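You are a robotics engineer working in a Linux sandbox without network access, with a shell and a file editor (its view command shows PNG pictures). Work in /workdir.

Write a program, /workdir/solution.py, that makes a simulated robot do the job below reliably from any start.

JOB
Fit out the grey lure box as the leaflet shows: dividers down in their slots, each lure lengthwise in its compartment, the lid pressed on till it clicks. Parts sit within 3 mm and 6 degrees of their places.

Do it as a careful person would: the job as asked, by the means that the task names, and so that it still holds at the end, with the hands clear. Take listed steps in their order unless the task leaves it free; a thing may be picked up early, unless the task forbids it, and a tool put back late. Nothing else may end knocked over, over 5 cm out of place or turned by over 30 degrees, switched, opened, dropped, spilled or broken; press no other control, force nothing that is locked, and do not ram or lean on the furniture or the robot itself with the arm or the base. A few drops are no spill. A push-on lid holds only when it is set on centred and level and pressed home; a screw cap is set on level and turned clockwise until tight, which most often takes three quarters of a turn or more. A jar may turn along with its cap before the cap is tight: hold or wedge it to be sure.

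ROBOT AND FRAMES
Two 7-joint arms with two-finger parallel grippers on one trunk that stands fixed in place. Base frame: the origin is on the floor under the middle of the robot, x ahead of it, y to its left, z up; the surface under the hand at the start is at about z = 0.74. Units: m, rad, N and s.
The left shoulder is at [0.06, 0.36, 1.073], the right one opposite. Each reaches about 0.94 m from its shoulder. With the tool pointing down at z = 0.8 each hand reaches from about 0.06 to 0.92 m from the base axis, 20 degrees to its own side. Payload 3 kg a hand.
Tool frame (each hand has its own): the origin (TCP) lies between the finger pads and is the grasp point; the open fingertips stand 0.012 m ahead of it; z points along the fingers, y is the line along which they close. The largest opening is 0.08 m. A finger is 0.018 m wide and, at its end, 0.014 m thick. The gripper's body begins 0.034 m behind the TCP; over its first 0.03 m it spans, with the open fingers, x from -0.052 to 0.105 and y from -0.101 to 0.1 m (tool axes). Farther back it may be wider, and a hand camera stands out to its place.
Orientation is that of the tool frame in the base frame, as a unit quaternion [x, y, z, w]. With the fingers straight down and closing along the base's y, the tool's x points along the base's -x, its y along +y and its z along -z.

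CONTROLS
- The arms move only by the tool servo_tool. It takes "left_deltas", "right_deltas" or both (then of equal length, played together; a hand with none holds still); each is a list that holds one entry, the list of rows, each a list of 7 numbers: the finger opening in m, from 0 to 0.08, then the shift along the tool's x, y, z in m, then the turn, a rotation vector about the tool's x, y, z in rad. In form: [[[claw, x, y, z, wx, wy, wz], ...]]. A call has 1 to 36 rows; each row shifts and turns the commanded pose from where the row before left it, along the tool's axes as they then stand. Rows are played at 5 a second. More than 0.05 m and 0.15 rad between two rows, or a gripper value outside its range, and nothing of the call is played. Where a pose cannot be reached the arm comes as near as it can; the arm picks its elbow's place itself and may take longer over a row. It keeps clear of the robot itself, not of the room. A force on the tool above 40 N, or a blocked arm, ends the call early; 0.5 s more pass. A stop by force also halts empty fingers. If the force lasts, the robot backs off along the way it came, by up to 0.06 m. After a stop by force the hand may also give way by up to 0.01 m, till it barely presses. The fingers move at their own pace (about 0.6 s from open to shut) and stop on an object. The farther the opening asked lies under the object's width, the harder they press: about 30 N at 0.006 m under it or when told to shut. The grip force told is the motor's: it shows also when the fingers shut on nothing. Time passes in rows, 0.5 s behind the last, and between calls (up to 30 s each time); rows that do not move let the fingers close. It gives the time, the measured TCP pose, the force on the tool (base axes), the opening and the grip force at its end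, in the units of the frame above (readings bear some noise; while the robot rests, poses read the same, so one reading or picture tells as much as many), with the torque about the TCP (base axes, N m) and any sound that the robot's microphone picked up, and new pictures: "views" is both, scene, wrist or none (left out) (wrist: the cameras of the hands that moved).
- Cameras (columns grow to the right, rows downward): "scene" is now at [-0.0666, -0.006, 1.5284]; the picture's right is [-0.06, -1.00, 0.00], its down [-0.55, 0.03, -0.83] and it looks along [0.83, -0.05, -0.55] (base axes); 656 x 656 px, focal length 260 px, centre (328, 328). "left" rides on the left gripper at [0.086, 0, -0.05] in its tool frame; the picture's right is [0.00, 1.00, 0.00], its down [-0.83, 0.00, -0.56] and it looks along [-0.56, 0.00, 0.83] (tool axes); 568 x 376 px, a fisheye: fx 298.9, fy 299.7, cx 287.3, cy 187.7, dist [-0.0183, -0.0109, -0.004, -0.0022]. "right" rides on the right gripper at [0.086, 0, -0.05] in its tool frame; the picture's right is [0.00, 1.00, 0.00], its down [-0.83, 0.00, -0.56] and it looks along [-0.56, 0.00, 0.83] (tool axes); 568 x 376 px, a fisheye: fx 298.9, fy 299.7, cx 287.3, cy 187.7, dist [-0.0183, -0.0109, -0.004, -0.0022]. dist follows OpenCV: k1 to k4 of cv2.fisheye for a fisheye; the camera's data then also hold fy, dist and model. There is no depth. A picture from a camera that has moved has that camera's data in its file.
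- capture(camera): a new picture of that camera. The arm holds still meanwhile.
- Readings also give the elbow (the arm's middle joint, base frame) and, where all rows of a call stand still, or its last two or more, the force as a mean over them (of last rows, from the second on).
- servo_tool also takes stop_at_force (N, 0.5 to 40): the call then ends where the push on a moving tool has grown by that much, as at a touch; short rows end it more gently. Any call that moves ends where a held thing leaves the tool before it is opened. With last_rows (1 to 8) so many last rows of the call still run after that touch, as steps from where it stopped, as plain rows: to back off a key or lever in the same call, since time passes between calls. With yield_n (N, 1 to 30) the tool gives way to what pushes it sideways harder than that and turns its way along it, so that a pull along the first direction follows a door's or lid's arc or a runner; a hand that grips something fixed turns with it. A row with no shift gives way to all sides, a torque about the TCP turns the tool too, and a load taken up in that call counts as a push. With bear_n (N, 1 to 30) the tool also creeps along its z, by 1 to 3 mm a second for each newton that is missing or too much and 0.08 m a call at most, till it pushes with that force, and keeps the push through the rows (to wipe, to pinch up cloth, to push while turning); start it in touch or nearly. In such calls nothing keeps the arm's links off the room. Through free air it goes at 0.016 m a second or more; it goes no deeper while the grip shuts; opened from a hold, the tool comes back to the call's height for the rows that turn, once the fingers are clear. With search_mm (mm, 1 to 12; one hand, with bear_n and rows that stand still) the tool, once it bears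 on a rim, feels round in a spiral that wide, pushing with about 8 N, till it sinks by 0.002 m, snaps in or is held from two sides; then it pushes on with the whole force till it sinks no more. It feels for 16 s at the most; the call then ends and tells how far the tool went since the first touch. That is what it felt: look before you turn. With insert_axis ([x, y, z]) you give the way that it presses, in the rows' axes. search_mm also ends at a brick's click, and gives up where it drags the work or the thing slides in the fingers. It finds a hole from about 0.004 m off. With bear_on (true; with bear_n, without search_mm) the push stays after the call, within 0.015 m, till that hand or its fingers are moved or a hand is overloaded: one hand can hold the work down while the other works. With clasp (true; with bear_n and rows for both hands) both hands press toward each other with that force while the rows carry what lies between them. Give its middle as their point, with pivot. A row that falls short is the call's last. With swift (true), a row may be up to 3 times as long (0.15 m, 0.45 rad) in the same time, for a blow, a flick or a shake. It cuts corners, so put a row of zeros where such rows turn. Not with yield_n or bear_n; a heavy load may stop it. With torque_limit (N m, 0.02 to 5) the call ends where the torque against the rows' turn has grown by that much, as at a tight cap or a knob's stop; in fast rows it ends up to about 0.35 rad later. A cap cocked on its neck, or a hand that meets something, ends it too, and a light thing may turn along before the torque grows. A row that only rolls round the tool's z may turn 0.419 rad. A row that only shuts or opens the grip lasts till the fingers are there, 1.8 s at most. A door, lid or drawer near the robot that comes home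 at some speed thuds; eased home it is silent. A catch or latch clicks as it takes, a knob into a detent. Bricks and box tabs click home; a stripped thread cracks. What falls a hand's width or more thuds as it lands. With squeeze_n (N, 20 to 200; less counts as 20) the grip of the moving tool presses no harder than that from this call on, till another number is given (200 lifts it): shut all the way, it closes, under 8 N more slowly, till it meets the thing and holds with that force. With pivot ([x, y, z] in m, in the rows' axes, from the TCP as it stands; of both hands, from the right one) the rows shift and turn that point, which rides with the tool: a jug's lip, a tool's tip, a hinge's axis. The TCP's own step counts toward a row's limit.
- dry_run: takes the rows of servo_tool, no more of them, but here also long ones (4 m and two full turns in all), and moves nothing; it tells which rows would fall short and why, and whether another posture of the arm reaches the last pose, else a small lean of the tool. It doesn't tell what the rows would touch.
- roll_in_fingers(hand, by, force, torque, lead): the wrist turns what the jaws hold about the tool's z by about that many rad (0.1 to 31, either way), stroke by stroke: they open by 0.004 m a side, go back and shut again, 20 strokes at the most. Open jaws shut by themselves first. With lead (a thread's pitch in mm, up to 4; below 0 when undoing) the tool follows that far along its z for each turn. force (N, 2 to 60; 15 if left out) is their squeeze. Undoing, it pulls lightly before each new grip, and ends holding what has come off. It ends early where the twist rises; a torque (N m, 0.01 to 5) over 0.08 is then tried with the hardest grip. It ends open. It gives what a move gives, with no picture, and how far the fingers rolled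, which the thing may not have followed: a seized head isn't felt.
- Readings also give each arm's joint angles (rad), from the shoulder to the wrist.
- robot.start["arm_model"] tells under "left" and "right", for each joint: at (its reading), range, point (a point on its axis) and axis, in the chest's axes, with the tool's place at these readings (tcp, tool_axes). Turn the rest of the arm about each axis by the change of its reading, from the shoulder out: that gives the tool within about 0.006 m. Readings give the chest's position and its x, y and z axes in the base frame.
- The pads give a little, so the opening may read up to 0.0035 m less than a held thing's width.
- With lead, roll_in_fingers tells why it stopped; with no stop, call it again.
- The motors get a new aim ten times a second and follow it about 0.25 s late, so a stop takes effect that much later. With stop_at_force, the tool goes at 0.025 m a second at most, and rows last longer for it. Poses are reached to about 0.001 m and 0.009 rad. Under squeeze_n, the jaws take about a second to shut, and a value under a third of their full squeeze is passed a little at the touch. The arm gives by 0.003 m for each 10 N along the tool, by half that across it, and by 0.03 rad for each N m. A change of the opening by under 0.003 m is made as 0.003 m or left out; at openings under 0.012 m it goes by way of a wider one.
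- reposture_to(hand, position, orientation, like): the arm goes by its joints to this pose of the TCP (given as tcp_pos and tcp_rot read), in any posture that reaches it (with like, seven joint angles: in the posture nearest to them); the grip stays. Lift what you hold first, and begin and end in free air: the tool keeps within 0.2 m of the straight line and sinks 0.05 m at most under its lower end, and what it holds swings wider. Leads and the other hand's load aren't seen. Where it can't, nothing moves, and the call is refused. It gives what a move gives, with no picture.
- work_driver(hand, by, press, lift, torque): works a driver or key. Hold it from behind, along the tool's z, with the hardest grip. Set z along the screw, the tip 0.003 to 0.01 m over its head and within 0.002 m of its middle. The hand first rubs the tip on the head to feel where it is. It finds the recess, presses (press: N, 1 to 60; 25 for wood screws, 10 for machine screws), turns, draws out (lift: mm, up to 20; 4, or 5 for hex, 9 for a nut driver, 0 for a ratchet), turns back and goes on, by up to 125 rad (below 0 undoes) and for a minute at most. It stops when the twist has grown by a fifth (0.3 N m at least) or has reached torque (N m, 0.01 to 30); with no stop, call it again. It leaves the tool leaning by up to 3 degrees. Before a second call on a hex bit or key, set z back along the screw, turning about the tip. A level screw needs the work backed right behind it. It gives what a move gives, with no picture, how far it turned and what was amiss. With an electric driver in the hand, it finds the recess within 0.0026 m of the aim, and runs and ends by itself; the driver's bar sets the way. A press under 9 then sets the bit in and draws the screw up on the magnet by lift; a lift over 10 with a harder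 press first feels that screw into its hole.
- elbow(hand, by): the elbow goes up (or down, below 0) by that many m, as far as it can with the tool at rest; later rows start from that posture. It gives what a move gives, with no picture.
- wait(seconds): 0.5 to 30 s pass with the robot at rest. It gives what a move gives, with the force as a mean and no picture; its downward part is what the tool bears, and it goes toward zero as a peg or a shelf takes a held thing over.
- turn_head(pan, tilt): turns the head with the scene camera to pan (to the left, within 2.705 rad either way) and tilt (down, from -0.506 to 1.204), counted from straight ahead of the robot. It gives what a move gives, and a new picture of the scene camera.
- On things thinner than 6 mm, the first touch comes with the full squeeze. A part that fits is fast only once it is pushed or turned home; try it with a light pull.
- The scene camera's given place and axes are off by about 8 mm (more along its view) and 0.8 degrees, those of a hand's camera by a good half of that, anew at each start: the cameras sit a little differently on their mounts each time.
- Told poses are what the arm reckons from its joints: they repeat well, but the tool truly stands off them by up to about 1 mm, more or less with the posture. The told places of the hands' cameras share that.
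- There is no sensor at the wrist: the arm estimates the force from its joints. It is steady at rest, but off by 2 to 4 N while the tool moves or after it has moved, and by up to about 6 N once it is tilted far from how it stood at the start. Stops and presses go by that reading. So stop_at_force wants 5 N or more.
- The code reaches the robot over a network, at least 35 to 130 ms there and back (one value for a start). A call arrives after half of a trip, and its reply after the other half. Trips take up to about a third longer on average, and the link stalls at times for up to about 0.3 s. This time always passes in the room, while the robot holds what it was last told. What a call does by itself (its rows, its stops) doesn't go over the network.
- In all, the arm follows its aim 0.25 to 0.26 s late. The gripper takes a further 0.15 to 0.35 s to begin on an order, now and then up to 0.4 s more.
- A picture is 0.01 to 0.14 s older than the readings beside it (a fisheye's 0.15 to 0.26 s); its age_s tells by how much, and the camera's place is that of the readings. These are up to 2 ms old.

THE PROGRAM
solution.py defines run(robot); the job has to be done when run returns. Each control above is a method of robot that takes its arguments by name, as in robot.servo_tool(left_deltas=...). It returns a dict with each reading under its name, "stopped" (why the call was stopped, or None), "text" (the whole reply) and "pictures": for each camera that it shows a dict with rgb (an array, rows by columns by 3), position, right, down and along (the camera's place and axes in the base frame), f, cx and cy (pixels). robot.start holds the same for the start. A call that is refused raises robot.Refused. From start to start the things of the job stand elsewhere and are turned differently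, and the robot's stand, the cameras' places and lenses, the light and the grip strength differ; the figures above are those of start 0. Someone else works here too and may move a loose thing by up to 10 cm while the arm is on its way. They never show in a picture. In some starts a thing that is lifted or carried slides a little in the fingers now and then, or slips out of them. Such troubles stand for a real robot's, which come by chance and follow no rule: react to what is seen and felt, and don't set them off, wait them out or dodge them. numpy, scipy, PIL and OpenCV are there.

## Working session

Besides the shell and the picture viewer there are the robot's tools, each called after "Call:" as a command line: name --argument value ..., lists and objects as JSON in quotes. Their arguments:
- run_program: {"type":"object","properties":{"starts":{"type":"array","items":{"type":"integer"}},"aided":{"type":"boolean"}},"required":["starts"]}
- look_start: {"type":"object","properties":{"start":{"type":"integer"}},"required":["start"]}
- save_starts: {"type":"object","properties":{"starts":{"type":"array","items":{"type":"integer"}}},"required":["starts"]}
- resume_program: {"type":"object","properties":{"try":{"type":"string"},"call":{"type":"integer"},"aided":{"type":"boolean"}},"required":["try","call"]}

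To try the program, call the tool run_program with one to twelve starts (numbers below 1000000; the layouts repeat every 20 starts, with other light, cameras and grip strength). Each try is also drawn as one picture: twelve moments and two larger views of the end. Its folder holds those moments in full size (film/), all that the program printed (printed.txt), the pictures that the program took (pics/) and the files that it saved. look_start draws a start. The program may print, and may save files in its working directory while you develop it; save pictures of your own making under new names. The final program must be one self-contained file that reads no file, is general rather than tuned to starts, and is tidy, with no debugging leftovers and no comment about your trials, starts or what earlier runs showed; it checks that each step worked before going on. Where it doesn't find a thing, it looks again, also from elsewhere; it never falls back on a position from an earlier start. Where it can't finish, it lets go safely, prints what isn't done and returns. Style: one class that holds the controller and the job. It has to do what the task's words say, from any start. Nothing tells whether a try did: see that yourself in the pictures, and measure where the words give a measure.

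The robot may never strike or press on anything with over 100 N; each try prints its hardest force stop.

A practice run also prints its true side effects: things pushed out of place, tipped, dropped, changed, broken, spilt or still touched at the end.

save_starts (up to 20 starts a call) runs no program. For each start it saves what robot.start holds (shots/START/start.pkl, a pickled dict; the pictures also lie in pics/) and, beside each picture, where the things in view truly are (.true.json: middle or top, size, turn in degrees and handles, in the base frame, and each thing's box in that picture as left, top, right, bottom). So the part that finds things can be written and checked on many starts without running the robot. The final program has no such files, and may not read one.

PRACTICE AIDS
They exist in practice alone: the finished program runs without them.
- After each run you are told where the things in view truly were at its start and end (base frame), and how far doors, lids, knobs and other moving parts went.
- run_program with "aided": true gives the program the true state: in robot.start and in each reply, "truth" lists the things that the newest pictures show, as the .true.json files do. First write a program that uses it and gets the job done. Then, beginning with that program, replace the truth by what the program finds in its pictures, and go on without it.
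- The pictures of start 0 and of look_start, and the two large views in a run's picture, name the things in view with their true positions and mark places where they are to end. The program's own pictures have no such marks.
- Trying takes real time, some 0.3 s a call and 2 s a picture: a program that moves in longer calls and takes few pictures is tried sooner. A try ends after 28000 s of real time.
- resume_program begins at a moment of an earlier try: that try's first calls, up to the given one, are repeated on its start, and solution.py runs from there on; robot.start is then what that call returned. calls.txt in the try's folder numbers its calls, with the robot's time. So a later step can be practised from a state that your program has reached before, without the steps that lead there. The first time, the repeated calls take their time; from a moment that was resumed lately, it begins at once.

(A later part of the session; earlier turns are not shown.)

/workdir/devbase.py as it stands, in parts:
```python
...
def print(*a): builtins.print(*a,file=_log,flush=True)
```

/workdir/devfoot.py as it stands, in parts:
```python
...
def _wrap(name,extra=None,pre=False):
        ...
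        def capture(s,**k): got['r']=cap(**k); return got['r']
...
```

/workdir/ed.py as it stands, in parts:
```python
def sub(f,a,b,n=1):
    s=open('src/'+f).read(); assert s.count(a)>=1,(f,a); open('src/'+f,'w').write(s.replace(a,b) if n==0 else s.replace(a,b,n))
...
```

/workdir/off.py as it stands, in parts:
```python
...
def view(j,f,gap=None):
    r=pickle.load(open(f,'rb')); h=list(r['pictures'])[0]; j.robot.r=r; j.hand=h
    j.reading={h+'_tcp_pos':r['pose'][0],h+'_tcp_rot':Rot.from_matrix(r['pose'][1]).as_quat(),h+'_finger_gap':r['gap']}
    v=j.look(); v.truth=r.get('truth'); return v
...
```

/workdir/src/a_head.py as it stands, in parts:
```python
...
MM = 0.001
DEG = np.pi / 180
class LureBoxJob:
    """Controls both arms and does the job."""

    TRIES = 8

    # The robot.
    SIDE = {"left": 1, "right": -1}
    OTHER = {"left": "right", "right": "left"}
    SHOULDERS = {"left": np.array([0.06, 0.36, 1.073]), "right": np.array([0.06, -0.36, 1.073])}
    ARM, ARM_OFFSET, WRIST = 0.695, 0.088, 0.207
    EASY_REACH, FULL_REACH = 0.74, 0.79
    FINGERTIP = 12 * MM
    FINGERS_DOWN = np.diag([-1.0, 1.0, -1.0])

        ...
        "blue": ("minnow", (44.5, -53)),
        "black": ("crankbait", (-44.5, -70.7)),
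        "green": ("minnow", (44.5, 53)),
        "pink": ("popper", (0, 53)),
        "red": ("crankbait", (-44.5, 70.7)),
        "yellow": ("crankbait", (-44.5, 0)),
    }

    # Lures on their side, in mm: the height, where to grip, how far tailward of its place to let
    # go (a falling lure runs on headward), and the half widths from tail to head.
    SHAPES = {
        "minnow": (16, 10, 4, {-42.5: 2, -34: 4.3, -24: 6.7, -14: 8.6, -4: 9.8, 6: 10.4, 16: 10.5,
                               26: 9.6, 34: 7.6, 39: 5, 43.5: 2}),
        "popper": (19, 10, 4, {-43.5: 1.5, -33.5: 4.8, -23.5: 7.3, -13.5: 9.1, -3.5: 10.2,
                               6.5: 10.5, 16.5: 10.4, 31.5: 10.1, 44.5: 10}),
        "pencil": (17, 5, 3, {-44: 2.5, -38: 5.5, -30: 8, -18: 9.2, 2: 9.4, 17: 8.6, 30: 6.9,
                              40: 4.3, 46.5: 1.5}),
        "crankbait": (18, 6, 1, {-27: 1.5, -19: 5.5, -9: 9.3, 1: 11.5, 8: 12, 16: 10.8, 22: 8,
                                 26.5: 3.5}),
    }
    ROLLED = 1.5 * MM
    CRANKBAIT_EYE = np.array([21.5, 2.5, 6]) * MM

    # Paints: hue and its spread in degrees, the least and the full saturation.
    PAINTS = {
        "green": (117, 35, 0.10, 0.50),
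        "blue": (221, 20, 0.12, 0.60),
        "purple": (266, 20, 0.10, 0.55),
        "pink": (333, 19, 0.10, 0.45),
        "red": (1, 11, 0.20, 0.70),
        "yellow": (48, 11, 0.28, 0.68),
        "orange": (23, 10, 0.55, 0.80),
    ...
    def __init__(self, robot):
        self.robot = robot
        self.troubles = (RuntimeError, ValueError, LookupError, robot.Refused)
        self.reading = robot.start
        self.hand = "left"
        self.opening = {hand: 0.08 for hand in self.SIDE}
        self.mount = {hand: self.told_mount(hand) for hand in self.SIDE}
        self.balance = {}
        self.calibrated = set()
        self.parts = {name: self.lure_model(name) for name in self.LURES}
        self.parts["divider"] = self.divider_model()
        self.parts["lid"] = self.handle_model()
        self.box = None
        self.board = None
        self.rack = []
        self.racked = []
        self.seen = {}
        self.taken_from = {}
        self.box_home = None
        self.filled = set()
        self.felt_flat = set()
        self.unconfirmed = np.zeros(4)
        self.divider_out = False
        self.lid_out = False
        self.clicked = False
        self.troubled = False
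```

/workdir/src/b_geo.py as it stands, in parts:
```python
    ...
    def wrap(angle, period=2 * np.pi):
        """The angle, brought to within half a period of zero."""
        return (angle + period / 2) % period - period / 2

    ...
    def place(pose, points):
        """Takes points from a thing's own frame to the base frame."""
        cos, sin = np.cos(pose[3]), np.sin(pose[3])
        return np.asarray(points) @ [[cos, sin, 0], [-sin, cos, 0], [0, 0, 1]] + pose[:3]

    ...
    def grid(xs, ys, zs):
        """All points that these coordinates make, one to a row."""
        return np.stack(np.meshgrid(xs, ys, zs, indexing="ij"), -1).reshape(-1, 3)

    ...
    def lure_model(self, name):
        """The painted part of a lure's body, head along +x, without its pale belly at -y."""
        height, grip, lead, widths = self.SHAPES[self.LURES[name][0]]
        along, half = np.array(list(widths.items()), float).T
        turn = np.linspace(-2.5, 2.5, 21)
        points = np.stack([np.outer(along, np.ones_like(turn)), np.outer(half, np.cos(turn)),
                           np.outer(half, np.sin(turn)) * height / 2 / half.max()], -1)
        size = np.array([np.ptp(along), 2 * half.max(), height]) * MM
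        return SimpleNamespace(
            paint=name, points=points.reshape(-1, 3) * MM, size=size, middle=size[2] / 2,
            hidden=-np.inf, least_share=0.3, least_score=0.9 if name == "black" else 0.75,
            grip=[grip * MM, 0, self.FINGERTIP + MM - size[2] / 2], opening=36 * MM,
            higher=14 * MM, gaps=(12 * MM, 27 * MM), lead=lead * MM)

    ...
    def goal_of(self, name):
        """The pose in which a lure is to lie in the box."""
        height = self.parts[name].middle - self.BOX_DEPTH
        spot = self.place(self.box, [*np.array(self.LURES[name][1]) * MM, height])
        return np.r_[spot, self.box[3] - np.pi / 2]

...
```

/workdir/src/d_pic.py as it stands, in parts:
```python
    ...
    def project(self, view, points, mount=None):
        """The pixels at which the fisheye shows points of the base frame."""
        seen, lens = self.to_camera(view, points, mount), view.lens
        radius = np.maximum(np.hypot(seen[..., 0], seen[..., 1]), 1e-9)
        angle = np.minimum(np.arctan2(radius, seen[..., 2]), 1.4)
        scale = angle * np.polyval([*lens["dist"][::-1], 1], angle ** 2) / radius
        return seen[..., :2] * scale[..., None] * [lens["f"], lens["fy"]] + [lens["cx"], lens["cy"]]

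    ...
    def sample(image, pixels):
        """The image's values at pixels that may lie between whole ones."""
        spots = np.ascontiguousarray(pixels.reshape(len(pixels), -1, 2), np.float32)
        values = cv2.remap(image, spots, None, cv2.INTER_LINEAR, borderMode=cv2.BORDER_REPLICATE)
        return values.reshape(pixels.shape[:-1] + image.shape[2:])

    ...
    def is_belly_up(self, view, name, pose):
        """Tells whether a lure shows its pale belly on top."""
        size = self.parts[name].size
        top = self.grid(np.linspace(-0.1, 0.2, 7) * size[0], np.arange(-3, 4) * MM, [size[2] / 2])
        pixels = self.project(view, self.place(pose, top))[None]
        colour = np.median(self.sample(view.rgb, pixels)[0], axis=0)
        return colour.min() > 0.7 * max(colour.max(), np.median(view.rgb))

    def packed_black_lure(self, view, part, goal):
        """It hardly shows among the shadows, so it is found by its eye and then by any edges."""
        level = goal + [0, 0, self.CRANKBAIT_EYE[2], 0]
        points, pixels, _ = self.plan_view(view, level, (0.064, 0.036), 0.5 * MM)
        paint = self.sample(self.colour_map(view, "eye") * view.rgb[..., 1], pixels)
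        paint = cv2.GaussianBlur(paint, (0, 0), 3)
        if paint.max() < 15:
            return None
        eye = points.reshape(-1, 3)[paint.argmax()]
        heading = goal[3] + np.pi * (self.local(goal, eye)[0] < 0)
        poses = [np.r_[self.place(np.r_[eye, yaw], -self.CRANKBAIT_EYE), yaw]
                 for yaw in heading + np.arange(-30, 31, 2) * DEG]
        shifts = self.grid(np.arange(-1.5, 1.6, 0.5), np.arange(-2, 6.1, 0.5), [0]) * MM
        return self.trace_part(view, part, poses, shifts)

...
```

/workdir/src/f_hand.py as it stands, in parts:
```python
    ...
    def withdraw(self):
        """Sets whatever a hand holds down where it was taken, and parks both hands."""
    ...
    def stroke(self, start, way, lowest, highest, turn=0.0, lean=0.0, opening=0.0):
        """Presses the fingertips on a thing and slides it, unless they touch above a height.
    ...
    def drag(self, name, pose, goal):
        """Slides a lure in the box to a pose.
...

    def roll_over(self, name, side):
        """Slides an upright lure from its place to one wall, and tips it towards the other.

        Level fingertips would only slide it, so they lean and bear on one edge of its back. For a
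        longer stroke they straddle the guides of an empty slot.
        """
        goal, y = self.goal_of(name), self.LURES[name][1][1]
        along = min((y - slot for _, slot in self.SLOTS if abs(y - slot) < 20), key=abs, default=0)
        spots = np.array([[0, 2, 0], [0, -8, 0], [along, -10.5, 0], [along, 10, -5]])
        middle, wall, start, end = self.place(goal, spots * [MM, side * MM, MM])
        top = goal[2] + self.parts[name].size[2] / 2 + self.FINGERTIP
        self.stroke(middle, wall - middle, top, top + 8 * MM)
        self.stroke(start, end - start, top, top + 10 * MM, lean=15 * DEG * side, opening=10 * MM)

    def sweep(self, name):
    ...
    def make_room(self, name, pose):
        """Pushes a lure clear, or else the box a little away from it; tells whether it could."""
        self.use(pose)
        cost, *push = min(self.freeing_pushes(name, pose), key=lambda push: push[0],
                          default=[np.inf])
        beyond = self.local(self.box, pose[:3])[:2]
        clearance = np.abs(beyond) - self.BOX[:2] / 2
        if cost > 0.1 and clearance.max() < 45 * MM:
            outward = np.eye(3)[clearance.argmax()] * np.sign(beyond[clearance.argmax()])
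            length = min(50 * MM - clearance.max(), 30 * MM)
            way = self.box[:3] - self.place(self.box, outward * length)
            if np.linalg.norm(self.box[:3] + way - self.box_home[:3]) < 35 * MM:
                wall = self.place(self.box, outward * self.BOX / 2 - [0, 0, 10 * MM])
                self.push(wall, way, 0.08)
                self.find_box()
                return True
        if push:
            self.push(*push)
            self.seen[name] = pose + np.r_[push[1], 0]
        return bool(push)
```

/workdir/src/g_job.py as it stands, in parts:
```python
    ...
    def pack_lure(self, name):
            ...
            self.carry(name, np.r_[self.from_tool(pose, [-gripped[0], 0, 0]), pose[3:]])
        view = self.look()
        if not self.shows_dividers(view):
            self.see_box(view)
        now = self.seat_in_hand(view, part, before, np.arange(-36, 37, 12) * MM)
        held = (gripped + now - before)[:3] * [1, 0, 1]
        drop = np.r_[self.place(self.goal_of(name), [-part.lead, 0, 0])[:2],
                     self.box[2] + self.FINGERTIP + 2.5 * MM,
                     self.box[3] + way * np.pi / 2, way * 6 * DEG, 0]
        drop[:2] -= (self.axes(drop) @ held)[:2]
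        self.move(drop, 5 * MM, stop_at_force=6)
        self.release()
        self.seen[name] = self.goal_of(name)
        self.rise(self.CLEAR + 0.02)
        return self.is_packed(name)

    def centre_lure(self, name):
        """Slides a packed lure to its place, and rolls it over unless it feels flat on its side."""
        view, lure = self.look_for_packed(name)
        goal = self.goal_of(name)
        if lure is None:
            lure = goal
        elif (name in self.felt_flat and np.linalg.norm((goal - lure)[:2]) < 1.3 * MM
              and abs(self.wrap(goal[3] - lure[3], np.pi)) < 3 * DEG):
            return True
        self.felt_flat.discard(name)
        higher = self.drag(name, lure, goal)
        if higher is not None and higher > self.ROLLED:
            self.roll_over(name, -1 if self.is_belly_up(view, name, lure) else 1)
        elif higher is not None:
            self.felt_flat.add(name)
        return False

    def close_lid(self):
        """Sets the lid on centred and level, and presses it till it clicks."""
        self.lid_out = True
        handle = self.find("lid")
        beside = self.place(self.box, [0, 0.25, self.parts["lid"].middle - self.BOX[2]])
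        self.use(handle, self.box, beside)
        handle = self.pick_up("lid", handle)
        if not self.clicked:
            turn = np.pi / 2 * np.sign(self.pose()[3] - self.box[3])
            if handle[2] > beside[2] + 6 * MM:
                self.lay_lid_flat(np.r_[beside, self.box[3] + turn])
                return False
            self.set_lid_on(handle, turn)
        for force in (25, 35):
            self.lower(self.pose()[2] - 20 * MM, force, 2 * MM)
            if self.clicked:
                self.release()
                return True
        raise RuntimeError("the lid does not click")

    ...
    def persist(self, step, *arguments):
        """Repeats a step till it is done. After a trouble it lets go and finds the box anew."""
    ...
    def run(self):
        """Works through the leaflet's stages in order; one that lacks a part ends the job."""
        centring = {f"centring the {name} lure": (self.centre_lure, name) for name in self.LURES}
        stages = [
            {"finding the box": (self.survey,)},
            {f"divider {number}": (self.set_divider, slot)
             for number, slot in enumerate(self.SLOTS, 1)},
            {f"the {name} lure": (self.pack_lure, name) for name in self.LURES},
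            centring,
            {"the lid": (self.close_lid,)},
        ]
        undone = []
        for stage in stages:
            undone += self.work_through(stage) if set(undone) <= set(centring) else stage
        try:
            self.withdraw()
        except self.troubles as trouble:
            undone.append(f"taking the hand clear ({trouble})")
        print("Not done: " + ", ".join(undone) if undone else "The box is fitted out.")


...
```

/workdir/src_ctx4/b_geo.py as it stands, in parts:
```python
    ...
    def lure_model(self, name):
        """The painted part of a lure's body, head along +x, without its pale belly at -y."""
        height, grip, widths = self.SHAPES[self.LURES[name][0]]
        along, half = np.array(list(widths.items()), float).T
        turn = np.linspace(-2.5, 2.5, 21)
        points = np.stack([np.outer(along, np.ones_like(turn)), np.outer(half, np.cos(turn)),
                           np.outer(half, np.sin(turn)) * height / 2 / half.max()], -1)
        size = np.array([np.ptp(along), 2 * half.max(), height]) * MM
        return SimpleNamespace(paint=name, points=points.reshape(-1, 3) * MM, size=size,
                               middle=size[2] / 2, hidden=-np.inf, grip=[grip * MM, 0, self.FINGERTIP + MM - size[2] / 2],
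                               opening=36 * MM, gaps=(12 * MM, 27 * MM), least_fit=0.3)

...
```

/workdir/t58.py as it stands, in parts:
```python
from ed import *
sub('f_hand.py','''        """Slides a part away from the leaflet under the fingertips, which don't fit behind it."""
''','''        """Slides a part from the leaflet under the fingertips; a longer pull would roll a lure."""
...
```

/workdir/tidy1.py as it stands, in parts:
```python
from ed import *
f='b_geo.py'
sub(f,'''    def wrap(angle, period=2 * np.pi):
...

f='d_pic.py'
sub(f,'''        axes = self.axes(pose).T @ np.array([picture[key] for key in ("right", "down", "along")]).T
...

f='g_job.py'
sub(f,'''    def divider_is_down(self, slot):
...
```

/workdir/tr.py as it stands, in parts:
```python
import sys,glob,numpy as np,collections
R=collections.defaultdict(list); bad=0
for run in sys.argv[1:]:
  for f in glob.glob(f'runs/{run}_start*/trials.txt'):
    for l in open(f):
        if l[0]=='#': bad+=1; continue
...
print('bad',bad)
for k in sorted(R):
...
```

Call:
run_program --starts '[6,7,3,5,8]' --aided true

```text
start 6: the program ran to its end; ended at 2472 s after 2076 calls; force stops 2, the hardest at 40 N; side effects: none; picture: runs/078_start6/film.png
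truly, at the start (base frame, m): orange divider middle [0.408, -0.165, 0.771], turned -90.0 degrees; orange divider middle [0.408, -0.207, 0.771], turned -90.0 degrees; orange divider middle [0.408, -0.249, 0.771], turned -90.0 degrees; orange divider middle [0.408, -0.291, 0.771], turned -90.0 degrees; green minnow lure middle [0.53, -0.195, 0.762], turned -76.0 degrees; blue minnow lure middle [0.605, 0.06, 0.762], turned -76.0 degrees; pink popper lure middle [0.475, -0.195, 0.763], turned -88.0 degrees; purple pencil lure middle [0.605, -0.07, 0.762], turned -76.0 degrees; red crankbait lure middle [0.475, -0.305, 0.763], turned -81.0 degrees; yellow crankbait lure middle [0.625, 0.17, 0.763], turned -81.0 degrees; black crankbait lure middle [0.585, -0.195, 0.763], turned -81.0 degrees; clear lid middle [0.48, 0.252, 0.767], turned -90.0 degrees; lure box leaflet middle [0.795, 0.017, 0.873], turned -88.0 degrees; lure packing board middle [0.52, 0.0, 0.753], turned -90.0 degrees; grey lure box middle [0.475, 0.0, 0.771], turned -90.0 degrees
truly, at the end (base frame, m): orange divider middle [0.408, -0.165, 0.771], turned -90.0 degrees; orange divider middle [0.408, -0.207, 0.771], turned -90.0 degrees; orange divider middle [0.408, -0.249, 0.771], turned -90.0 degrees; orange divider middle [0.408, -0.291, 0.771], turned -90.0 degrees; green minnow lure middle [0.53, -0.195, 0.762], turned -74.0 degrees; blue minnow lure middle [0.605, 0.06, 0.762], turned -74.0 degrees; pink popper lure middle [0.475, -0.195, 0.763], turned -88.0 degrees; purple pencil lure middle [0.605, -0.07, 0.762], turned -73.0 degrees; red crankbait lure middle [0.475, -0.305, 0.763], turned -80.0 degrees; yellow crankbait lure middle [0.602, 0.174, 0.763], turned 171.0 degrees; black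 crankbait lure middle [0.585, -0.195, 0.763], turned -80.0 degrees; clear lid middle [0.451, 0.258, 0.767], turned -90.0 degrees

start 7: the program ran to its end; ended at 2306 s after 1984 calls; force stops 0; side effects: none; picture: runs/078_start7/film.png
truly, at the start (base frame, m): orange divider middle [0.458, -0.065, 0.771], turned -90.0 degrees; orange divider middle [0.458, -0.107, 0.771], turned -90.0 degrees; orange divider middle [0.458, -0.149, 0.771], turned -90.0 degrees; orange divider middle [0.458, -0.191, 0.771], turned -90.0 degrees; green minnow lure middle [0.58, -0.095, 0.762], turned -76.0 degrees; blue minnow lure middle [0.655, 0.16, 0.762], turned -76.0 degrees; pink popper lure middle [0.525, -0.095, 0.763], turned -88.0 degrees; purple pencil lure middle [0.655, 0.03, 0.762], turned -76.0 degrees; red crankbait lure middle [0.525, -0.205, 0.763], turned -81.0 degrees; yellow crankbait lure middle [0.675, 0.27, 0.763], turned -81.0 degrees; black crankbait lure middle [0.635, -0.095, 0.763], turned -81.0 degrees; clear lid middle [0.53, 0.352, 0.767], turned -90.0 degrees; grey lure box middle [0.525, 0.1, 0.771], turned -90.0 degrees; lure packing board middle [0.57, 0.1, 0.753], turned -90.0 degrees
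truly, at the end (base frame, m): orange divider middle [0.458, -0.065, 0.771], turned -90.0 degrees; orange divider middle [0.458, -0.107, 0.771], turned -90.0 degrees; orange divider middle [0.458, -0.149, 0.771], turned -90.0 degrees; orange divider middle [0.458, -0.191, 0.771], turned -90.0 degrees; green minnow lure middle [0.58, -0.095, 0.762], turned -76.0 degrees; blue minnow lure middle [0.655, 0.16, 0.762], turned -76.0 degrees; pink popper lure middle [0.525, -0.095, 0.763], turned -88.0 degrees; purple pencil lure middle [0.655, 0.03, 0.762], turned -76.0 degrees; red crankbait lure middle [0.525, -0.205, 0.763], turned -81.0 degrees; yellow crankbait lure middle [0.655, 0.265, 0.763], turned -90.0 degrees; black crankbait lure middle [0.635, -0.095, 0.763], turned -81.0 degrees; clear lid middle [0.53, 0.352, 0.767], turned -90.0 degrees

start 3: the program ran to its end; ended at 2190 s after 1918 calls; force stops 0; side effects: none; picture: runs/078_start3/film.png
truly, at the start (base frame, m): orange divider middle [0.508, -0.165, 0.771], turned -90.0 degrees; orange divider middle [0.508, -0.207, 0.771], turned -90.0 degrees; orange divider middle [0.508, -0.249, 0.771], turned -90.0 degrees; orange divider middle [0.508, -0.291, 0.771], turned -90.0 degrees; green minnow lure middle [0.63, -0.195, 0.762], turned -76.0 degrees; blue minnow lure middle [0.705, 0.06, 0.762], turned -76.0 degrees; pink popper lure middle [0.575, -0.195, 0.763], turned -88.0 degrees; purple pencil lure middle [0.705, -0.07, 0.762], turned -76.0 degrees; red crankbait lure middle [0.575, -0.305, 0.763], turned -81.0 degrees; yellow crankbait lure middle [0.725, 0.17, 0.763], turned -81.0 degrees; black crankbait lure middle [0.685, -0.195, 0.763], turned -81.0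 degrees; clear lid middle [0.58, 0.252, 0.767], turned -90.0 degrees; grey lure box middle [0.575, 0.0, 0.771], turned -90.0 degrees; lure packing board middle [0.62, 0.0, 0.753], turned -90.0 degrees; lure box leaflet middle [0.919, -0.03, 0.873], turned -82.0 degrees
truly, at the end (base frame, m): orange divider middle [0.508, -0.165, 0.771], turned -90.0 degrees; orange divider middle [0.508, -0.207, 0.771], turned -90.0 degrees; orange divider middle [0.508, -0.249, 0.771], turned -90.0 degrees; orange divider middle [0.508, -0.291, 0.771], turned -90.0 degrees; green minnow lure middle [0.63, -0.195, 0.762], turned -76.0 degrees; blue minnow lure middle [0.705, 0.06, 0.762], turned -76.0 degrees; pink popper lure middle [0.575, -0.195, 0.763], turned -88.0 degrees; purple pencil lure middle [0.705, -0.07, 0.762], turned -76.0 degrees; red crankbait lure middle [0.575, -0.305, 0.763], turned -81.0 degrees; yellow crankbait lure middle [0.702, 0.174, 0.763], turned -163.0 degrees; black crankbait lure middle [0.685, -0.195, 0.763], turned -81.0 degrees; clear lid middle [0.58, 0.252, 0.767], turned -90.0 degrees

start 5: the program ran to its end; ended at 991 s after 845 calls; force stops 0; side effects: none; picture: runs/078_start5/film.png
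truly, at the start (base frame, m): orange divider middle [0.408, -0.015, 0.771], turned -90.0 degrees; orange divider middle [0.408, -0.057, 0.771], turned -90.0 degrees; orange divider middle [0.408, -0.099, 0.771], turned -90.0 degrees; orange divider middle [0.408, -0.141, 0.771], turned -90.0 degrees; green minnow lure middle [0.53, -0.045, 0.762], turned -73.0 degrees; blue minnow lure middle [0.605, 0.21, 0.762], turned -73.0 degrees; pink popper lure middle [0.475, -0.045, 0.763], turned -88.0 degrees; purple pencil lure middle [0.605, 0.08, 0.762], turned -73.0 degrees; red crankbait lure middle [0.475, -0.155, 0.763], turned -79.0 degrees; yellow crankbait lure middle [0.625, 0.32, 0.763], turned -79.0 degrees; black crankbait lure middle [0.585, -0.045, 0.763], turned -79.0 degrees; clear lid middle [0.435, 0.463, 0.767], turned 114.0 degrees; grey lure box middle [0.475, 0.15, 0.771], turned -90.0 degrees; lure packing board middle [0.52, 0.15, 0.753], turned -90.0 degrees; lure box leaflet middle [0.8, 0.119, 0.873], turned -85.0 degrees
truly, at the end (base frame, m): orange divider middle [0.408, -0.015, 0.771], turned -90.0 degrees; orange divider middle [0.408, -0.057, 0.771], turned -90.0 degrees; orange divider middle [0.408, -0.099, 0.771], turned -90.0 degrees; orange divider middle [0.408, -0.141, 0.771], turned -90.0 degrees; green minnow lure middle [0.53, -0.045, 0.762], turned -73.0 degrees; blue minnow lure middle [0.577, 0.209, 0.762], turned -95.0 degrees; pink popper lure middle [0.475, -0.045, 0.763], turned -88.0 degrees; purple pencil lure middle [0.605, 0.08, 0.762], turned -72.0 degrees; red crankbait lure middle [0.475, -0.155, 0.763], turned -79.0 degrees; yellow crankbait lure middle [0.625, 0.32, 0.763], turned -79.0 degrees; black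 crankbait lure middle [0.585, -0.045, 0.763], turned -79.0 degrees; clear lid middle [0.435, 0.463, 0.767], turned 114.0 degrees; grey lure box middle [0.475, 0.15, 0.771], turned -90.0 degrees

start 8: the program ran to its end; ended at 2209 s after 1905 calls; force stops 0; side effects: none; picture: runs/078_start8/film.png
truly, at the start (base frame, m): orange divider middle [0.508, -0.065, 0.771], turned -90.0 degrees; orange divider middle [0.508, -0.107, 0.771], turned -90.0 degrees; orange divider middle [0.508, -0.149, 0.771], turned -90.0 degrees; orange divider middle [0.508, -0.191, 0.771], turned -90.0 degrees; green minnow lure middle [0.63, -0.095, 0.762], turned -77.0 degrees; blue minnow lure middle [0.705, 0.16, 0.762], turned -77.0 degrees; pink popper lure middle [0.575, -0.095, 0.763], turned -88.0 degrees; purple pencil lure middle [0.705, 0.03, 0.762], turned -77.0 degrees; red crankbait lure middle [0.575, -0.205, 0.763], turned -82.0 degrees; yellow crankbait lure middle [0.725, 0.27, 0.763], turned -82.0 degrees; black crankbait lure middle [0.685, -0.095, 0.763], turned -82.0 degrees; clear lid middle [0.588, 0.378, 0.767], turned -99.0 degrees; grey lure box middle [0.575, 0.1, 0.771], turned -90.0 degrees; lure packing board middle [0.62, 0.1, 0.753], turned -90.0 degrees; lure box leaflet middle [0.887, 0.193, 0.873], turned -91.0 degrees
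truly, at the end (base frame, m): orange divider middle [0.508, -0.065, 0.771], turned -90.0 degrees; orange divider middle [0.508, -0.107, 0.771], turned -90.0 degrees; orange divider middle [0.508, -0.149, 0.771], turned -90.0 degrees; orange divider middle [0.508, -0.191, 0.771], turned -90.0 degrees; green minnow lure middle [0.63, -0.095, 0.762], turned -77.0 degrees; blue minnow lure middle [0.703, 0.162, 0.762], turned -94.0 degrees; pink popper lure middle [0.575, -0.095, 0.763], turned -88.0 degrees; purple pencil lure middle [0.705, 0.03, 0.762], turned -77.0 degrees; red crankbait lure middle [0.575, -0.205, 0.763], turned -82.0 degrees; yellow crankbait lure middle [0.725, 0.27, 0.763], turned -82.0 degrees; black crankbait lure middle [0.685, -0.095, 0.763], turned -82.0 degrees; clear lid middle [0.588, 0.378, 0.767], turned -99.0 degrees
```

```bash
cd /workdir; python3 tr.py 078; grep -h '#' runs/078_*/trials.txt | cut -d' ' -f3- | cut -c1-60 | sort | uniq -c | sort -rn | head -8
```

```text
bad 100
0 n 62 gap 23.2-23.7 upright 0 side>2.5 0 >10 0 run 2.6 sd 1.2 | 1 1 1 1 1 1 1 1 1 0 0 0 0 0
1 n 62 gap 23.2-23.8 upright 1 side>2.5 1 >10 1 run 0.4 sd 1.1 | 18 1 1 1 1 1 1 1 1 1 1 1 0 0
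2 n 62 gap 23.2-23.7 upright 0 side>2.5 1 >10 0 run -3.4 sd 1.7 | 3 2 2 2 2 1 1 1 1 1 1 1 1 1
3 n 60 gap 23.2-24.1 upright 0 side>2.5 1 >10 0 run -1.7 sd 2.0 | 7 2 2 1 1 1 1 1 1 1 1 1 1 1
4 n 60 gap 23.2-23.6 upright 0 side>2.5 0 >10 0 run 1.3 sd 1.3 | 2 1 1 1 1 1 1 1 1 1 1 1 1 1
5 n 60 gap 23.2-23.8 upright 0 side>2.5 1 >10 0 run 3.4 sd 1.2 | 6 2 2 1 1 1 1 1 1 1 1 1 1 1
6 n 59 gap 23.2-23.9 upright 1 side>2.5 3 >10 2 run -4.7 sd 1.6 | 31 13 4 1 1 1 1 1 1 1 1 1 1 1
10 n 34 gap 20.2-20.4 upright 0 side>2.5 1 >10 0 run 1.9 sd 0.8 | 4 1 1 1 1 1 1 1 1 1 1 1 0 0
11 n 34 gap 20.2-20.5 upright 0 side>2.5 0 >10 0 run 0.2 sd 0.9 | 1 1 1 1 1 1 1 0 0 0 0 0 0 0
12 n 34 gap 20.2-20.5 upright 0 side>2.5 1 >10 0 run -2.1 sd 0.8 | 3 1 1 1 1 1 1 1 1 1 1 1 1 1
13 n 32 gap 20.2-20.5 upright 0 side>2.5 1 >10 0 run -0.8 sd 1.0 | 3 2 2 1 1 1 1 1 1 1 1 1 0 0
14 n 32 gap 20.2-20.4 upright 0 side>2.5 1 >10 0 run 1.0 sd 1.0 | 3 1 1 1 1 1 1 0 0 0 0 0 0 0
15 n 32 gap 20.2-20.5 upright 1 side>2.5 1 >10 1 run 2.2 sd 0.8 | 15 1 1 1 1 1 1 1 1 1 0 0 0 0
16 n 32 gap 20.2-20.4 upright 0 side>2.5 1 >10 0 run -2.7 sd 0.9 | 3 2 1 1 1 1 1 1 1 1 1 1 1 1
     55 RuntimeError('the yellow lay too near the leaflet')
     28 0.0176
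      9 RuntimeError('the blue lay too near the leaflet')
      3 RuntimeError('the fingers met something on their way to the 
      2 RuntimeError('the yellow left the fingers')
      2 RuntimeError('the blue left the fingers')
      1 RuntimeError('the blue does not show where it was last seen'
```

```bash
cd /workdir && grep -B4 '\* play.*force' runs/078_start6/log.txt | cut -c1-290; echo; grep -h '> pull_back' runs/078_start5/log.txt | cut -c1-62; for s in 6 7 3; do grep -c '> pull_back' runs/078_start$s/log.txt; done;  grep -h '> pull_back' runs/078_start6/log.txt | cut -c22-62 | head -30 | paste - - -
```

```text
- pick_up (yellow, [127.6 174.2 763.  -91.6]) = [125.7 175.6 763.3 -92. ] gap 0.0234
  - lower (0.759, 6, 0.0015) = True at [125.3 164.4 766.4 -92.3   0.1   0.2] F [2.4, 2.3, 2.1] 
 - touch_down ([124.7 164.5 767.  -92.2   0.    0. ], 0.001) = None at [125.3 164.2 767.6 -92.3   0.1   0.2]
- pick_up (yellow, [126.6 169.2 763.  -91.6]) = [125.  170.5 763.6 -92.2] gap 0.0232
   * play stopped in row 6 (left hand): the force on the tool passed its limit at 40 N (the readings are from after the stop); the commanded pose is now the measured one [] [122.2 163.5 766.2 -96.3  -0.1  -0.1] 0.0352
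--
- pick_up (yellow, [126.6 174.2 763.  -91.6]) = [125.4 175.9 763.3 -93.4] gap 0.0234
  - lower (0.759, 6, 0.0015) = True at [125.8 162.4 766.4 -92.8  -0.3  -0.2] F [0.9, 0.6, 1.9] 
 - touch_down ([125.3 162.3 767.  -92.9   0.    0. ], 0.001) = None at [125.9 162.2 767.2 -92.6  -0.3  -0.3]
- pick_up (yellow, [127.6 167.2 763.  -91.6]) = [125.6 168.3 763.2 -92.9] gap 0.0232
   * play stopped in row 4 (left hand): the force on the tool passed its limit at 40 N (the readings are from after the stop); the commanded pose is now the measured one [] [124.9 165.1 766.2 -92.6  -0.3   0. ] 0.0352

 > pull_back (blue, [124.4  61.5 762.  247.3]) t 876.5 left q 
 > pull_back (blue, [116.1  61.6 762.  247.1]) t 896.5 left q 
 > pull_back (blue, [110.7  61.1 762.  247. ]) t 916.3 left q 
27
17
11
 [150.6 169.3 763.  -91.6]) t 19.8 left q	 [141.  170.9 763.  -87.4]) t 39.9 left q	 [137.2 169.7 763.  -91.4]) t 59.6 left q
 [ 124.2  170.2  763.  -101.1]) t 221.1 l	 [ 120.5  169.4  763.  -100.1]) t 246.0 l	 [124.5 170.2 763.  -97.1]) t 551.9 left 
 [128.5 176.4 763.  -75.9]) t 864.0 left 	 [129.  174.4 763.  -79.5]) t 886.0 left 	 [124.2 173.2 763.  -74.8]) t 906.9 left 
 [ 123.6  172.1  763.  -104.6]) t 970.3 l	 [113.2 173.5 763.  254.9]) t 996.4 left 	 [126.5 169.  763.  -95.8]) t 1135.6 left
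 [125.5 170.1 763.  -99.8]) t 1273.0 left	 [125.  170.3 763.  -98.4]) t 1298.0 left	 [ 126.3  171.9  763.  -100.4]) t 1475.3 
 [124.3 171.7 763.  -98.7]) t 1500.1 left	 [122.6 172.7 763.  -99.1]) t 1525.1 left	 [ 123.7  173.5  763.  -105.6]) t 1614.9 
 [118.3 171.8 763.  258.9]) t 1636.0 left	 [113.5 175.3 763.  253.8]) t 1660.3 left	 [125.6 176.7 763.  -96.5]) t 1784.8 left
 [126.  169.5 763.  -98.4]) t 1821.7 left	 [124.9 169.3 763.  -98.2]) t 1846.8 left	 [ 125.   170.8  763.  -100.9]) t 1936.0 
 [ 120.7  170.5  763.  -100.6]) t 1961.0 	 [ 124.2  170.7  763.  -104.9]) t 2075.5 	 [123.6 168.  763.  260.2]) t 2096.5 left
```

```bash
cd /workdir && tail -9 runs/078_start5/trials.txt | cut -c1-100; grep -vE 'see_box|find_box|withdraw' runs/078_start5/log.txt | tail -22 | cut -c1-170
```

```text
11 20.2 0 -1.4 -0.6 0
12 20.5 0 -3.4 -1.7 0
# 66 RuntimeError('the blue does not show where it was last seen')
# 66 RuntimeError('the blue lay too near the leaflet')
# 66 RuntimeError('the blue lay too near the leaflet')
# 66 RuntimeError('the blue lay too near the leaflet')
# 66 RuntimeError('the fingers met something on their way to the blue')
# 66 RuntimeError('the fingers met something on their way to the blue')
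# 66 RuntimeError('the fingers met something on their way to the blue')
! pick_up the blue does not show where it was last seen
- find (blue) = [124.4  61.5 762.  247.3] 
 > pull_back (blue, [124.4  61.5 762.  247.3]) t 876.5 left q [-0.5  0.6  0.8] max q1 0.93
  - lower (0.776, 5, 0.003) = True at [124.7  61.6 782.5   0.2  -0.1   0.2] F [0.4, -1.9, 0.2] 
! pick_up the blue lay too near the leaflet
- find (blue) = [116.1  61.6 762.  247.1] 
 > pull_back (blue, [116.1  61.6 762.  247.1]) t 896.5 left q [-0.5  0.6  0.8] max q1 0.94
  - lower (0.776, 5, 0.003) = True at [115.8  61.5 782.4   0.1   0.1   0. ] F [1.6, 1.2, -0.4] 
! pick_up the blue lay too near the leaflet
- find (blue) = [110.7  61.1 762.  247. ] 
 > pull_back (blue, [110.7  61.1 762.  247. ]) t 916.3 left q [-0.6  0.5  0.8] max q1 0.95
  - lower (0.776, 5, 0.003) = True at [110.7  60.9 782.4  -0.1  -0.   -0.3] F [2.4, 0.6, 2.0] 
! pick_up the blue lay too near the leaflet
- find (blue) = [101.7  60.  762.  247.1] 
 - touch_down ([  96.7   51.7  767.  -113.2    0.     0. ], 0.001) = None at [  97.5   50.9  800.4 -113.2    0.     0.2]
! pick_up the fingers met something on their way to the blue
- find (blue) = [102.   60.2 762.  247.1] 
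 - touch_down ([  96.3   50.7  767.  -113.5    0.     0. ], 0.001) = None at [  98.2   51.1  801.4 -113.4   -0.2    0. ]
! pick_up the fingers met something on their way to the blue
- find (blue) = [101.9  59.9 762.  246.9] 
 - touch_down ([  96.3   49.7  767.  -113.3    0.     0. ], 0.001) = None at [  97.2   50.9  800.3 -113.2    0.1   -0.2]
! pick_up the fingers met something on their way to the blue
```

```bash
cd /workdir && cp -r src src_ctx10 && cat > t63.py <<'EOF'
from ed import *
s=open('src/a_head.py').read()
a=s.index("    # Lures on their side, in mm"); b=s.index("    ROLLED =")
s=s[:a]+'''    # Lures on their side, in mm: the height, where to grip, and the half widths from tail to head.
    SHAPES = {
        "minnow": (16, 10, {-42.5: 2, -34: 4.3, -24: 6.7, -14: 8.6, -4: 9.8, 6: 10.4, 16: 10.5,
                            26: 9.6, 34: 7.6, 39: 5, 43.5: 2}),
        "popper": (19, 10, {-43.5: 1.5, -33.5: 4.8, -23.5: 7.3, -13.5: 9.1, -3.5: 10.2, 6.5: 10.5,
                            16.5: 10.4, 31.5: 10.1, 44.5: 10}),
        "pencil": (17, 5, {-44: 2.5, -38: 5.5, -30: 8, -18: 9.2, 2: 9.4, 17: 8.6, 30: 6.9, 40: 4.3,
                           46.5: 1.5}),
        "crankbait": (18, 6, {-27: 1.5, -19: 5.5, -9: 9.3, 1: 11.5, 8: 12, 16: 10.8, 22: 8,
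                              26.5: 3.5}),
    }
    # The slant in degrees at which a lure falls without rolling, and the mm it then runs headward.
    FALLS = {"minnow": (6, 4), "popper": (6, 4), "pencil": (-6, -2), "crankbait": (6, 1)}
'''+s[b:]
s=s.replace("    CRANKBAIT_EYE = np.array([21.5, 2.5, 6]) * MM\n","    CRANKBAIT_EYE = np.array([21.5, 2.5, 6]) * MM\n    PENCIL_EYE = np.array([32.5, 0, 6]) * MM\n")
open('src/a_head.py','w').write(s)
sub('b_geo.py','''        height, grip, lead, widths = self.SHAPES[self.LURES[name][0]]
''','''        height, grip, widths = self.SHAPES[self.LURES[name][0]]
        slant, lead = self.FALLS[self.LURES[name][0]]
''')
sub('b_geo.py',"lead=lead * MM)","slant=slant * DEG, lead=lead * MM)")
sub('g_job.py',"way * 6 * DEG, 0]","way * part.slant, 0]")
sub('d_pic.py','''    def packed_black_lure(''','''    def shows_eye(self, view, pose):
        """Tells whether the pencil lure shows an eye on top: a ring that is yellow, not purple."""
        near = self.grid(np.arange(-3, 3.1, 0.5), np.arange(-4, 4.1, 0.5), [0]) * MM
        spots = np.r_[near + self.PENCIL_EYE, near + self.PENCIL_EYE * [-1, 1, 1]]
        turn = np.arange(0, 360, 30) * DEG
        rings = spots[:, None] + np.c_[np.cos(turn), np.sin(turn), 0 * turn] * 2.2 * MM
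        colours = self.sample(view.rgb, self.project(view, self.place(pose, rings)))
        yellow = (colours[..., 1] - colours[..., 2]) / (colours.max(-1) + 10)
        return np.percentile(yellow, 30, axis=1).max() > -0.12

    def packed_black_lure(''')
sub('g_job.py','''        """Slides a packed lure to its place, and rolls it over unless it feels flat on its side."""
''','''        """Slides a packed lure to its place, and rolls it over unless it lies on its side.

        An upright lure feels higher, but the pencil is too round for that: it is told by its eye.
        """
''')
sub('g_job.py','''            return True
        self.felt_flat.discard(name)
        higher = self.drag(name, lure, goal)
        if higher is not None and higher > self.ROLLED:
            self.roll_over(name, -1 if self.is_belly_up(view, name, lure) else 1)
''','''            if self.LURES[name][0] != "pencil" or self.shows_eye(view, lure):
                return True
            self.roll_over(name, view, lure)
            return False
        self.felt_flat.discard(name)
        higher = self.drag(name, lure, goal)
        if higher is not None and higher > self.ROLLED:
            self.roll_over(name, view, lure)
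''')
sub('f_hand.py','''    def roll_over(self, name, side):''','''    def roll_over(self, name, view, pose):''')
sub('f_hand.py','''        goal, y = self.goal_of(name), self.LURES[name][1][1]
''','''        self.felt_flat.discard(name)
        side = -1 if self.is_belly_up(view, name, pose) else 1
        goal, y = self.goal_of(name), self.LURES[name][1][1]
''')
EOF
python3 t63.py; awk 'length>100' src/*.py; cat > x13.py <<'EOF'

class Fresh:
    def __init__(s,robot):
        s._r=robot; P={h:robot.capture(camera=h)['pictures'][h] for h in ('left','right')}
        s.start=dict(robot.wait(seconds=0.5)); s.start['pictures']=P
    def __getattr__(s,k): return getattr(s._r,k)
_wrap('shows_eye')
def run(robot):
    j=LureBoxJob(Fresh(robot)); j.persist(j.survey); j.filled=set(j.SLOTS)
    print(j.persist(j.centre_lure,'purple')); j.withdraw()
EOF
./dev.sh x13.py; paste <(grep capture runs/070_start308/calls.txt | cut -d' ' -f1) <(ls runs/070_start308/pics | grep png | grep -v ^000) | grep -E '27[79]|287' 
```

```text
239	277_left.png
241	279_left.png
249	287_left.png
279	319_left.png
```

Call:
resume_program --try "runs/070_start308" --call 100 --aided true

```text
start 308: the program ran to its end; ended at 266 s after 98 calls; force stops 0; side effects: none; picture: runs/079_start308/film.png
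truly, at the start (base frame, m): orange divider middle [0.508, -0.065, 0.771], turned -90.0 degrees; orange divider middle [0.508, -0.107, 0.771], turned -90.0 degrees; orange divider middle [0.508, -0.149, 0.771], turned -90.0 degrees; orange divider middle [0.508, -0.191, 0.771], turned -90.0 degrees; green minnow lure middle [0.63, -0.095, 0.762], turned -77.0 degrees; blue minnow lure middle [0.705, 0.16, 0.762], turned -77.0 degrees; pink popper lure middle [0.575, -0.095, 0.763], turned -88.0 degrees; purple pencil lure middle [0.705, 0.03, 0.762], turned -77.0 degrees; red crankbait lure middle [0.575, -0.205, 0.763], turned -82.0 degrees; yellow crankbait lure middle [0.725, 0.27, 0.763], turned -82.0 degrees; black crankbait lure middle [0.685, -0.095, 0.763], turned -82.0 degrees; clear lid middle [0.588, 0.378, 0.767], turned -99.0 degrees; grey lure box middle [0.575, 0.1, 0.771], turned -90.0 degrees; lure packing board middle [0.62, 0.1, 0.753], turned -90.0 degrees; lure box leaflet middle [0.887, 0.193, 0.873], turned -91.0 degrees
truly, at the end (base frame, m): orange divider middle [0.621, 0.101, 0.772], turned -90.0 degrees; orange divider middle [0.577, 0.101, 0.772], turned -90.0 degrees; orange divider middle [0.533, 0.136, 0.772], turned -90.0 degrees; orange divider middle [0.533, 0.066, 0.772], turned -90.0 degrees; green minnow lure middle [0.63, -0.095, 0.762], turned -76.0 degrees; blue minnow lure middle [0.705, 0.16, 0.762], turned -76.0 degrees; pink popper lure middle [0.575, -0.095, 0.763], turned -88.0 degrees; purple pencil lure middle [0.577, 0.048, 0.767], turned -1.0 degrees; red crankbait lure middle [0.575, -0.205, 0.763], turned -81.0 degrees; yellow crankbait lure middle [0.725, 0.27, 0.763], turned -81.0 degrees; black crankbait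 lure middle [0.685, -0.095, 0.763], turned -81.0 degrees; clear lid middle [0.588, 0.378, 0.767], turned -99.0 degrees
False
```

```bash
cd /workdir && grep -A40 'centre_lure' runs/079_start308/log.txt | grep -v see_box | cut -c1-200 | head -40
```

```text
> centre_lure (purple) t 145.9 left q [ 0.1 -0.   0.4] max q1 0.27
 - packed_lure (v6, purple) = [  3.4 -58.2 767.3 -94.8] err [ 3.6 -5.2  0.  -4.6] TRUE est-true [0.4 0.5 0.3] rel.box [  2. -58.] yaw -5.0 tilt 90 z [0.758, 0.777]
 > drag (purple, [  3.4 -58.2 767.3 -94.8], [ -0.2 -53.  767.3 -90.2]) t 149.5 left q [0.2 0.7 0.3] max q1 0.27
  - lower (0.7818, 5, 0.003) = True at [  1.3 -56.5 789.3  -2.2   0.2  -0.1] F [-0.4, -0.8, 0.7] 
 < drag  = 0.001482 
< centre_lure  = False 
> centre_lure (purple) t 159.6 left q [0.3 0.5 0.3] max q1 0.29
 - packed_lure (v7, purple) = [ -0.4 -52.4 767.4 -90.4] err [-0.2  0.6  0.  -0.2] TRUE est-true [-0.1  1.3  0.4] rel.box [ -1. -53.] yaw 0.0 tilt 90 z [0.758, 0.777]
 - shows_eye (v7, [ -0.4 -52.4 767.4 -90.4]) = False 
 > roll_over (purple, v7, [ -0.4 -52.4 767.4 -90.4]) t 160.8 left q [0.2 0.7 0.3] max q1 0.29
  - is_belly_up (v7, purple, [ -0.4 -52.4 767.4 -90.4]) = False 
  - lower (0.7879, 5, 0.003) = False at [  1.3 -53.3 789.1   0.   -0.1  -0.2] F [-0.3, -0.7, 2.2] 
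  - lower (0.7879, 5, 0.003) = True at [ -7.  -35.9 790.9   0.   15.1   0.2] F [0.2, -0.9, 0.2] 
< centre_lure  = False 
> centre_lure (purple) t 177.7 left q [0.2 0.6 0.3] max q1 0.29
 - packed_lure (v8, purple) = [  9.7 -53.6 768.4 -88.5] err [ 9.8 -0.6  0.   1.6] TRUE est-true [1.1 1.9 1.4] rel.box [  9. -54.] yaw 2.0 tilt 90 z [0.758, 0.777]
 > drag (purple, [  9.7 -53.6 768.4 -88.5], [ -0.  -53.  768.4 -90. ]) t 178.9 left q [0.2 0.7 0.3] max q1 0.29
  - lower (0.7829, 5, 0.003) = True at [  5.2 -53.5 789.1   0.5   0.1   0. ] F [-0.8, 1.8, -0.6] 
 < drag  = 0.0002124 
< centre_lure  = False 
> centre_lure (purple) t 188.6 left q [0.3 0.5 0.3] max q1 0.31
 - packed_lure (v9, purple) = [  0.1 -52.4 767.2 -89.9] err [ 0.3  0.6 -0.   0.3] TRUE est-true [-0.2  1.6  0.2] rel.box [  0. -53.] yaw 0.0 tilt 90 z [0.758, 0.777]
 - shows_eye (v9, [  0.1 -52.4 767.2 -89.9]) = False 
 > roll_over (purple, v9, [  0.1 -52.4 767.2 -89.9]) t 189.8 left q [0.2 0.7 0.3] max q1 0.31
  - is_belly_up (v9, purple, [  0.1 -52.4 767.2 -89.9]) = False 
  - lower (0.7877, 5, 0.003) = True at [  1.6 -52.6 789.   -0.3   0.1   0.3] F [-0.5, -0.5, 1.0] 
  - lower (0.7877, 5, 0.003) = False at [ -7.1 -35.5 790.2  -0.5  14.7  -0.4] F [1.0, 0.9, 3.1] 
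< centre_lure  = False 
> centre_lure (purple) t 206.2 left q [0.2 0.6 0.3] max q1 0.33
 - packed_lure (v10, purple) = [ -8.7 -53.5 767.8 -90.5] err [-8.2 -0.5 -0.   0.1] TRUE est-true [-0.4  0.3  0.8] rel.box [ -9. -53.] yaw -1.0 tilt 90 z [0.758, 0.777]
 > drag (purple, [ -8.7 -53.5 767.8 -90.5], [ -0.5 -53.  767.8 -90.5]) t 207.4 left q [0.2 0.7 0.3] max q1 0.33
  - lower (0.7823, 5, 0.003) = True at [ -3.8 -54.  789.   -0.3   0.1   0.2] F [0.6, -1.0, -1.0] 
 < drag  = 0.0007094 
< centre_lure  = False 
> centre_lure (purple) t 216.9 left q [0.3 0.5 0.2] max q1 0.34
 - packed_lure (v11, purple) = [ -1.1 -50.9 767.  -91.3] err [-0.6  2.1 -0.  -0.8] TRUE est-true [0.6 1.8 0. ] rel.box [ -2. -52.] yaw -1.0 tilt 90 z [0.758, 0.777]
 > drag (purple, [ -1.1 -50.9 767.  -91.3], [ -0.5 -53.  767.  -90.5]) t 218.2 left q [0.3 0.7 0.3] max q1 0.34
  - lower (0.7815, 5, 0.003) = True at [  0.5 -52.4 789.   -0.6  -0.   -0.1] F [-0.1, 0.8, -1.0] 
 < drag  = 0.001451 
< centre_lure  = False 
```

```bash
cd /workdir && cat > t64.py <<'EOF'
from ed import *
sub('a_head.py',"    TRIES = 8\n","    TRIES = 8\n    ROLLS = 4\n")
sub('a_head.py',"        self.felt_flat = set()\n","        self.felt = set()\n        self.rolls = dict.fromkeys(self.LURES, 0)\n")
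sub('f_hand.py','''        longer stroke they straddle the guides of an empty slot.
        """
        self.felt_flat.discard(name)
''','''        longer stroke they straddle the guides of an empty slot. Tells whether it had a try left.
        """
        self.rolls[name] += 1
        if self.rolls[name] > self.ROLLS:
            return False
        self.felt.discard(name)
''')
sub('f_hand.py','''        self.stroke(middle, wall - middle, top, top + 8 * MM)
        self.stroke(start, end - start, top, top + 10 * MM, lean=15 * DEG * side, opening=10 * MM)
''','''        self.stroke(middle, wall - middle, top - 3 * MM, top + 8 * MM)
        self.stroke(start, end - start, top - 3 * MM, top + 10 * MM, lean=15 * DEG * side,
                    opening=10 * MM)
        return True
''')
s=open('src/g_job.py').read()
a=s.index("        elif (name in self.felt_flat"); b=s.index("    def close_lid")
s=s[:a]+'''        elif (name in self.felt and np.linalg.norm((goal - lure)[:2]) < 1.3 * MM
              and abs(self.wrap(goal[3] - lure[3], np.pi)) < 3 * DEG):
            upright = self.LURES[name][0] == "pencil" and not self.shows_eye(view, lure)
            return not (upright and self.roll_over(name, view, lure))
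        self.felt.discard(name)
        higher = self.drag(name, lure, goal)
        if higher is not None:
            self.felt.add(name)
            if higher > self.ROLLED:
                self.roll_over(name, view, lure)
        return False

'''+s[b:]
s=s.replace('''else stage
        try:''','''else stage
        undone += [f"laying the {name} lure on its side" for name, rolls in self.rolls.items()
                   if rolls > self.ROLLS]
        try:''')
open('src/g_job.py','w').write(s)
EOF
python3 t64.py; awk 'length>100' src/*.py; grep -n felt_flat src/*; sed -i "s/print(j.persist(j.centre_lure,'purple'))/print(j.work_through({'c':(j.centre_lure,'purple')}),j.rolls)/" x13.py; ./dev.sh x13.py
```

```text
(no output)
```

Call:
resume_program --try "runs/070_start308" --call 100 --aided true

```text
start 308: the program ran to its end; ended at 260 s after 92 calls; force stops 0; side effects: none; picture: runs/080_start308/film.png
truly, at the start (base frame, m): orange divider middle [0.508, -0.065, 0.771], turned -90.0 degrees; orange divider middle [0.508, -0.107, 0.771], turned -90.0 degrees; orange divider middle [0.508, -0.149, 0.771], turned -90.0 degrees; orange divider middle [0.508, -0.191, 0.771], turned -90.0 degrees; green minnow lure middle [0.63, -0.095, 0.762], turned -77.0 degrees; blue minnow lure middle [0.705, 0.16, 0.762], turned -77.0 degrees; pink popper lure middle [0.575, -0.095, 0.763], turned -88.0 degrees; purple pencil lure middle [0.705, 0.03, 0.762], turned -77.0 degrees; red crankbait lure middle [0.575, -0.205, 0.763], turned -82.0 degrees; yellow crankbait lure middle [0.725, 0.27, 0.763], turned -82.0 degrees; black crankbait lure middle [0.685, -0.095, 0.763], turned -82.0 degrees; clear lid middle [0.588, 0.378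, 0.767], turned -99.0 degrees; grey lure box middle [0.575, 0.1, 0.771], turned -90.0 degrees; lure packing board middle [0.62, 0.1, 0.753], turned -90.0 degrees; lure box leaflet middle [0.887, 0.193, 0.873], turned -91.0 degrees
truly, at the end (base frame, m): orange divider middle [0.618, 0.1, 0.772], turned -90.0 degrees; orange divider middle [0.574, 0.101, 0.772], turned -91.0 degrees; orange divider middle [0.531, 0.137, 0.772], turned -91.0 degrees; orange divider middle [0.53, 0.066, 0.772], turned -90.0 degrees; green minnow lure middle [0.63, -0.095, 0.762], turned -76.0 degrees; blue minnow lure middle [0.705, 0.16, 0.762], turned -76.0 degrees; pink popper lure middle [0.575, -0.095, 0.763], turned -88.0 degrees; purple pencil lure middle [0.574, 0.048, 0.766], turned -63.0 degrees; red crankbait lure middle [0.575, -0.205, 0.763], turned -81.0 degrees; yellow crankbait lure middle [0.725, 0.27, 0.763], turned -81.0 degrees; black crankbait lure middle [0.685, -0.095, 0.763], turned -81.0 degrees; clear lid middle [0.588, 0.378, 0.767], turned -99.0 degrees
[] {'purple': 3, 'blue': 0, 'black': 0, 'green': 0, 'pink': 0, 'red': 0, 'yellow': 0}
```

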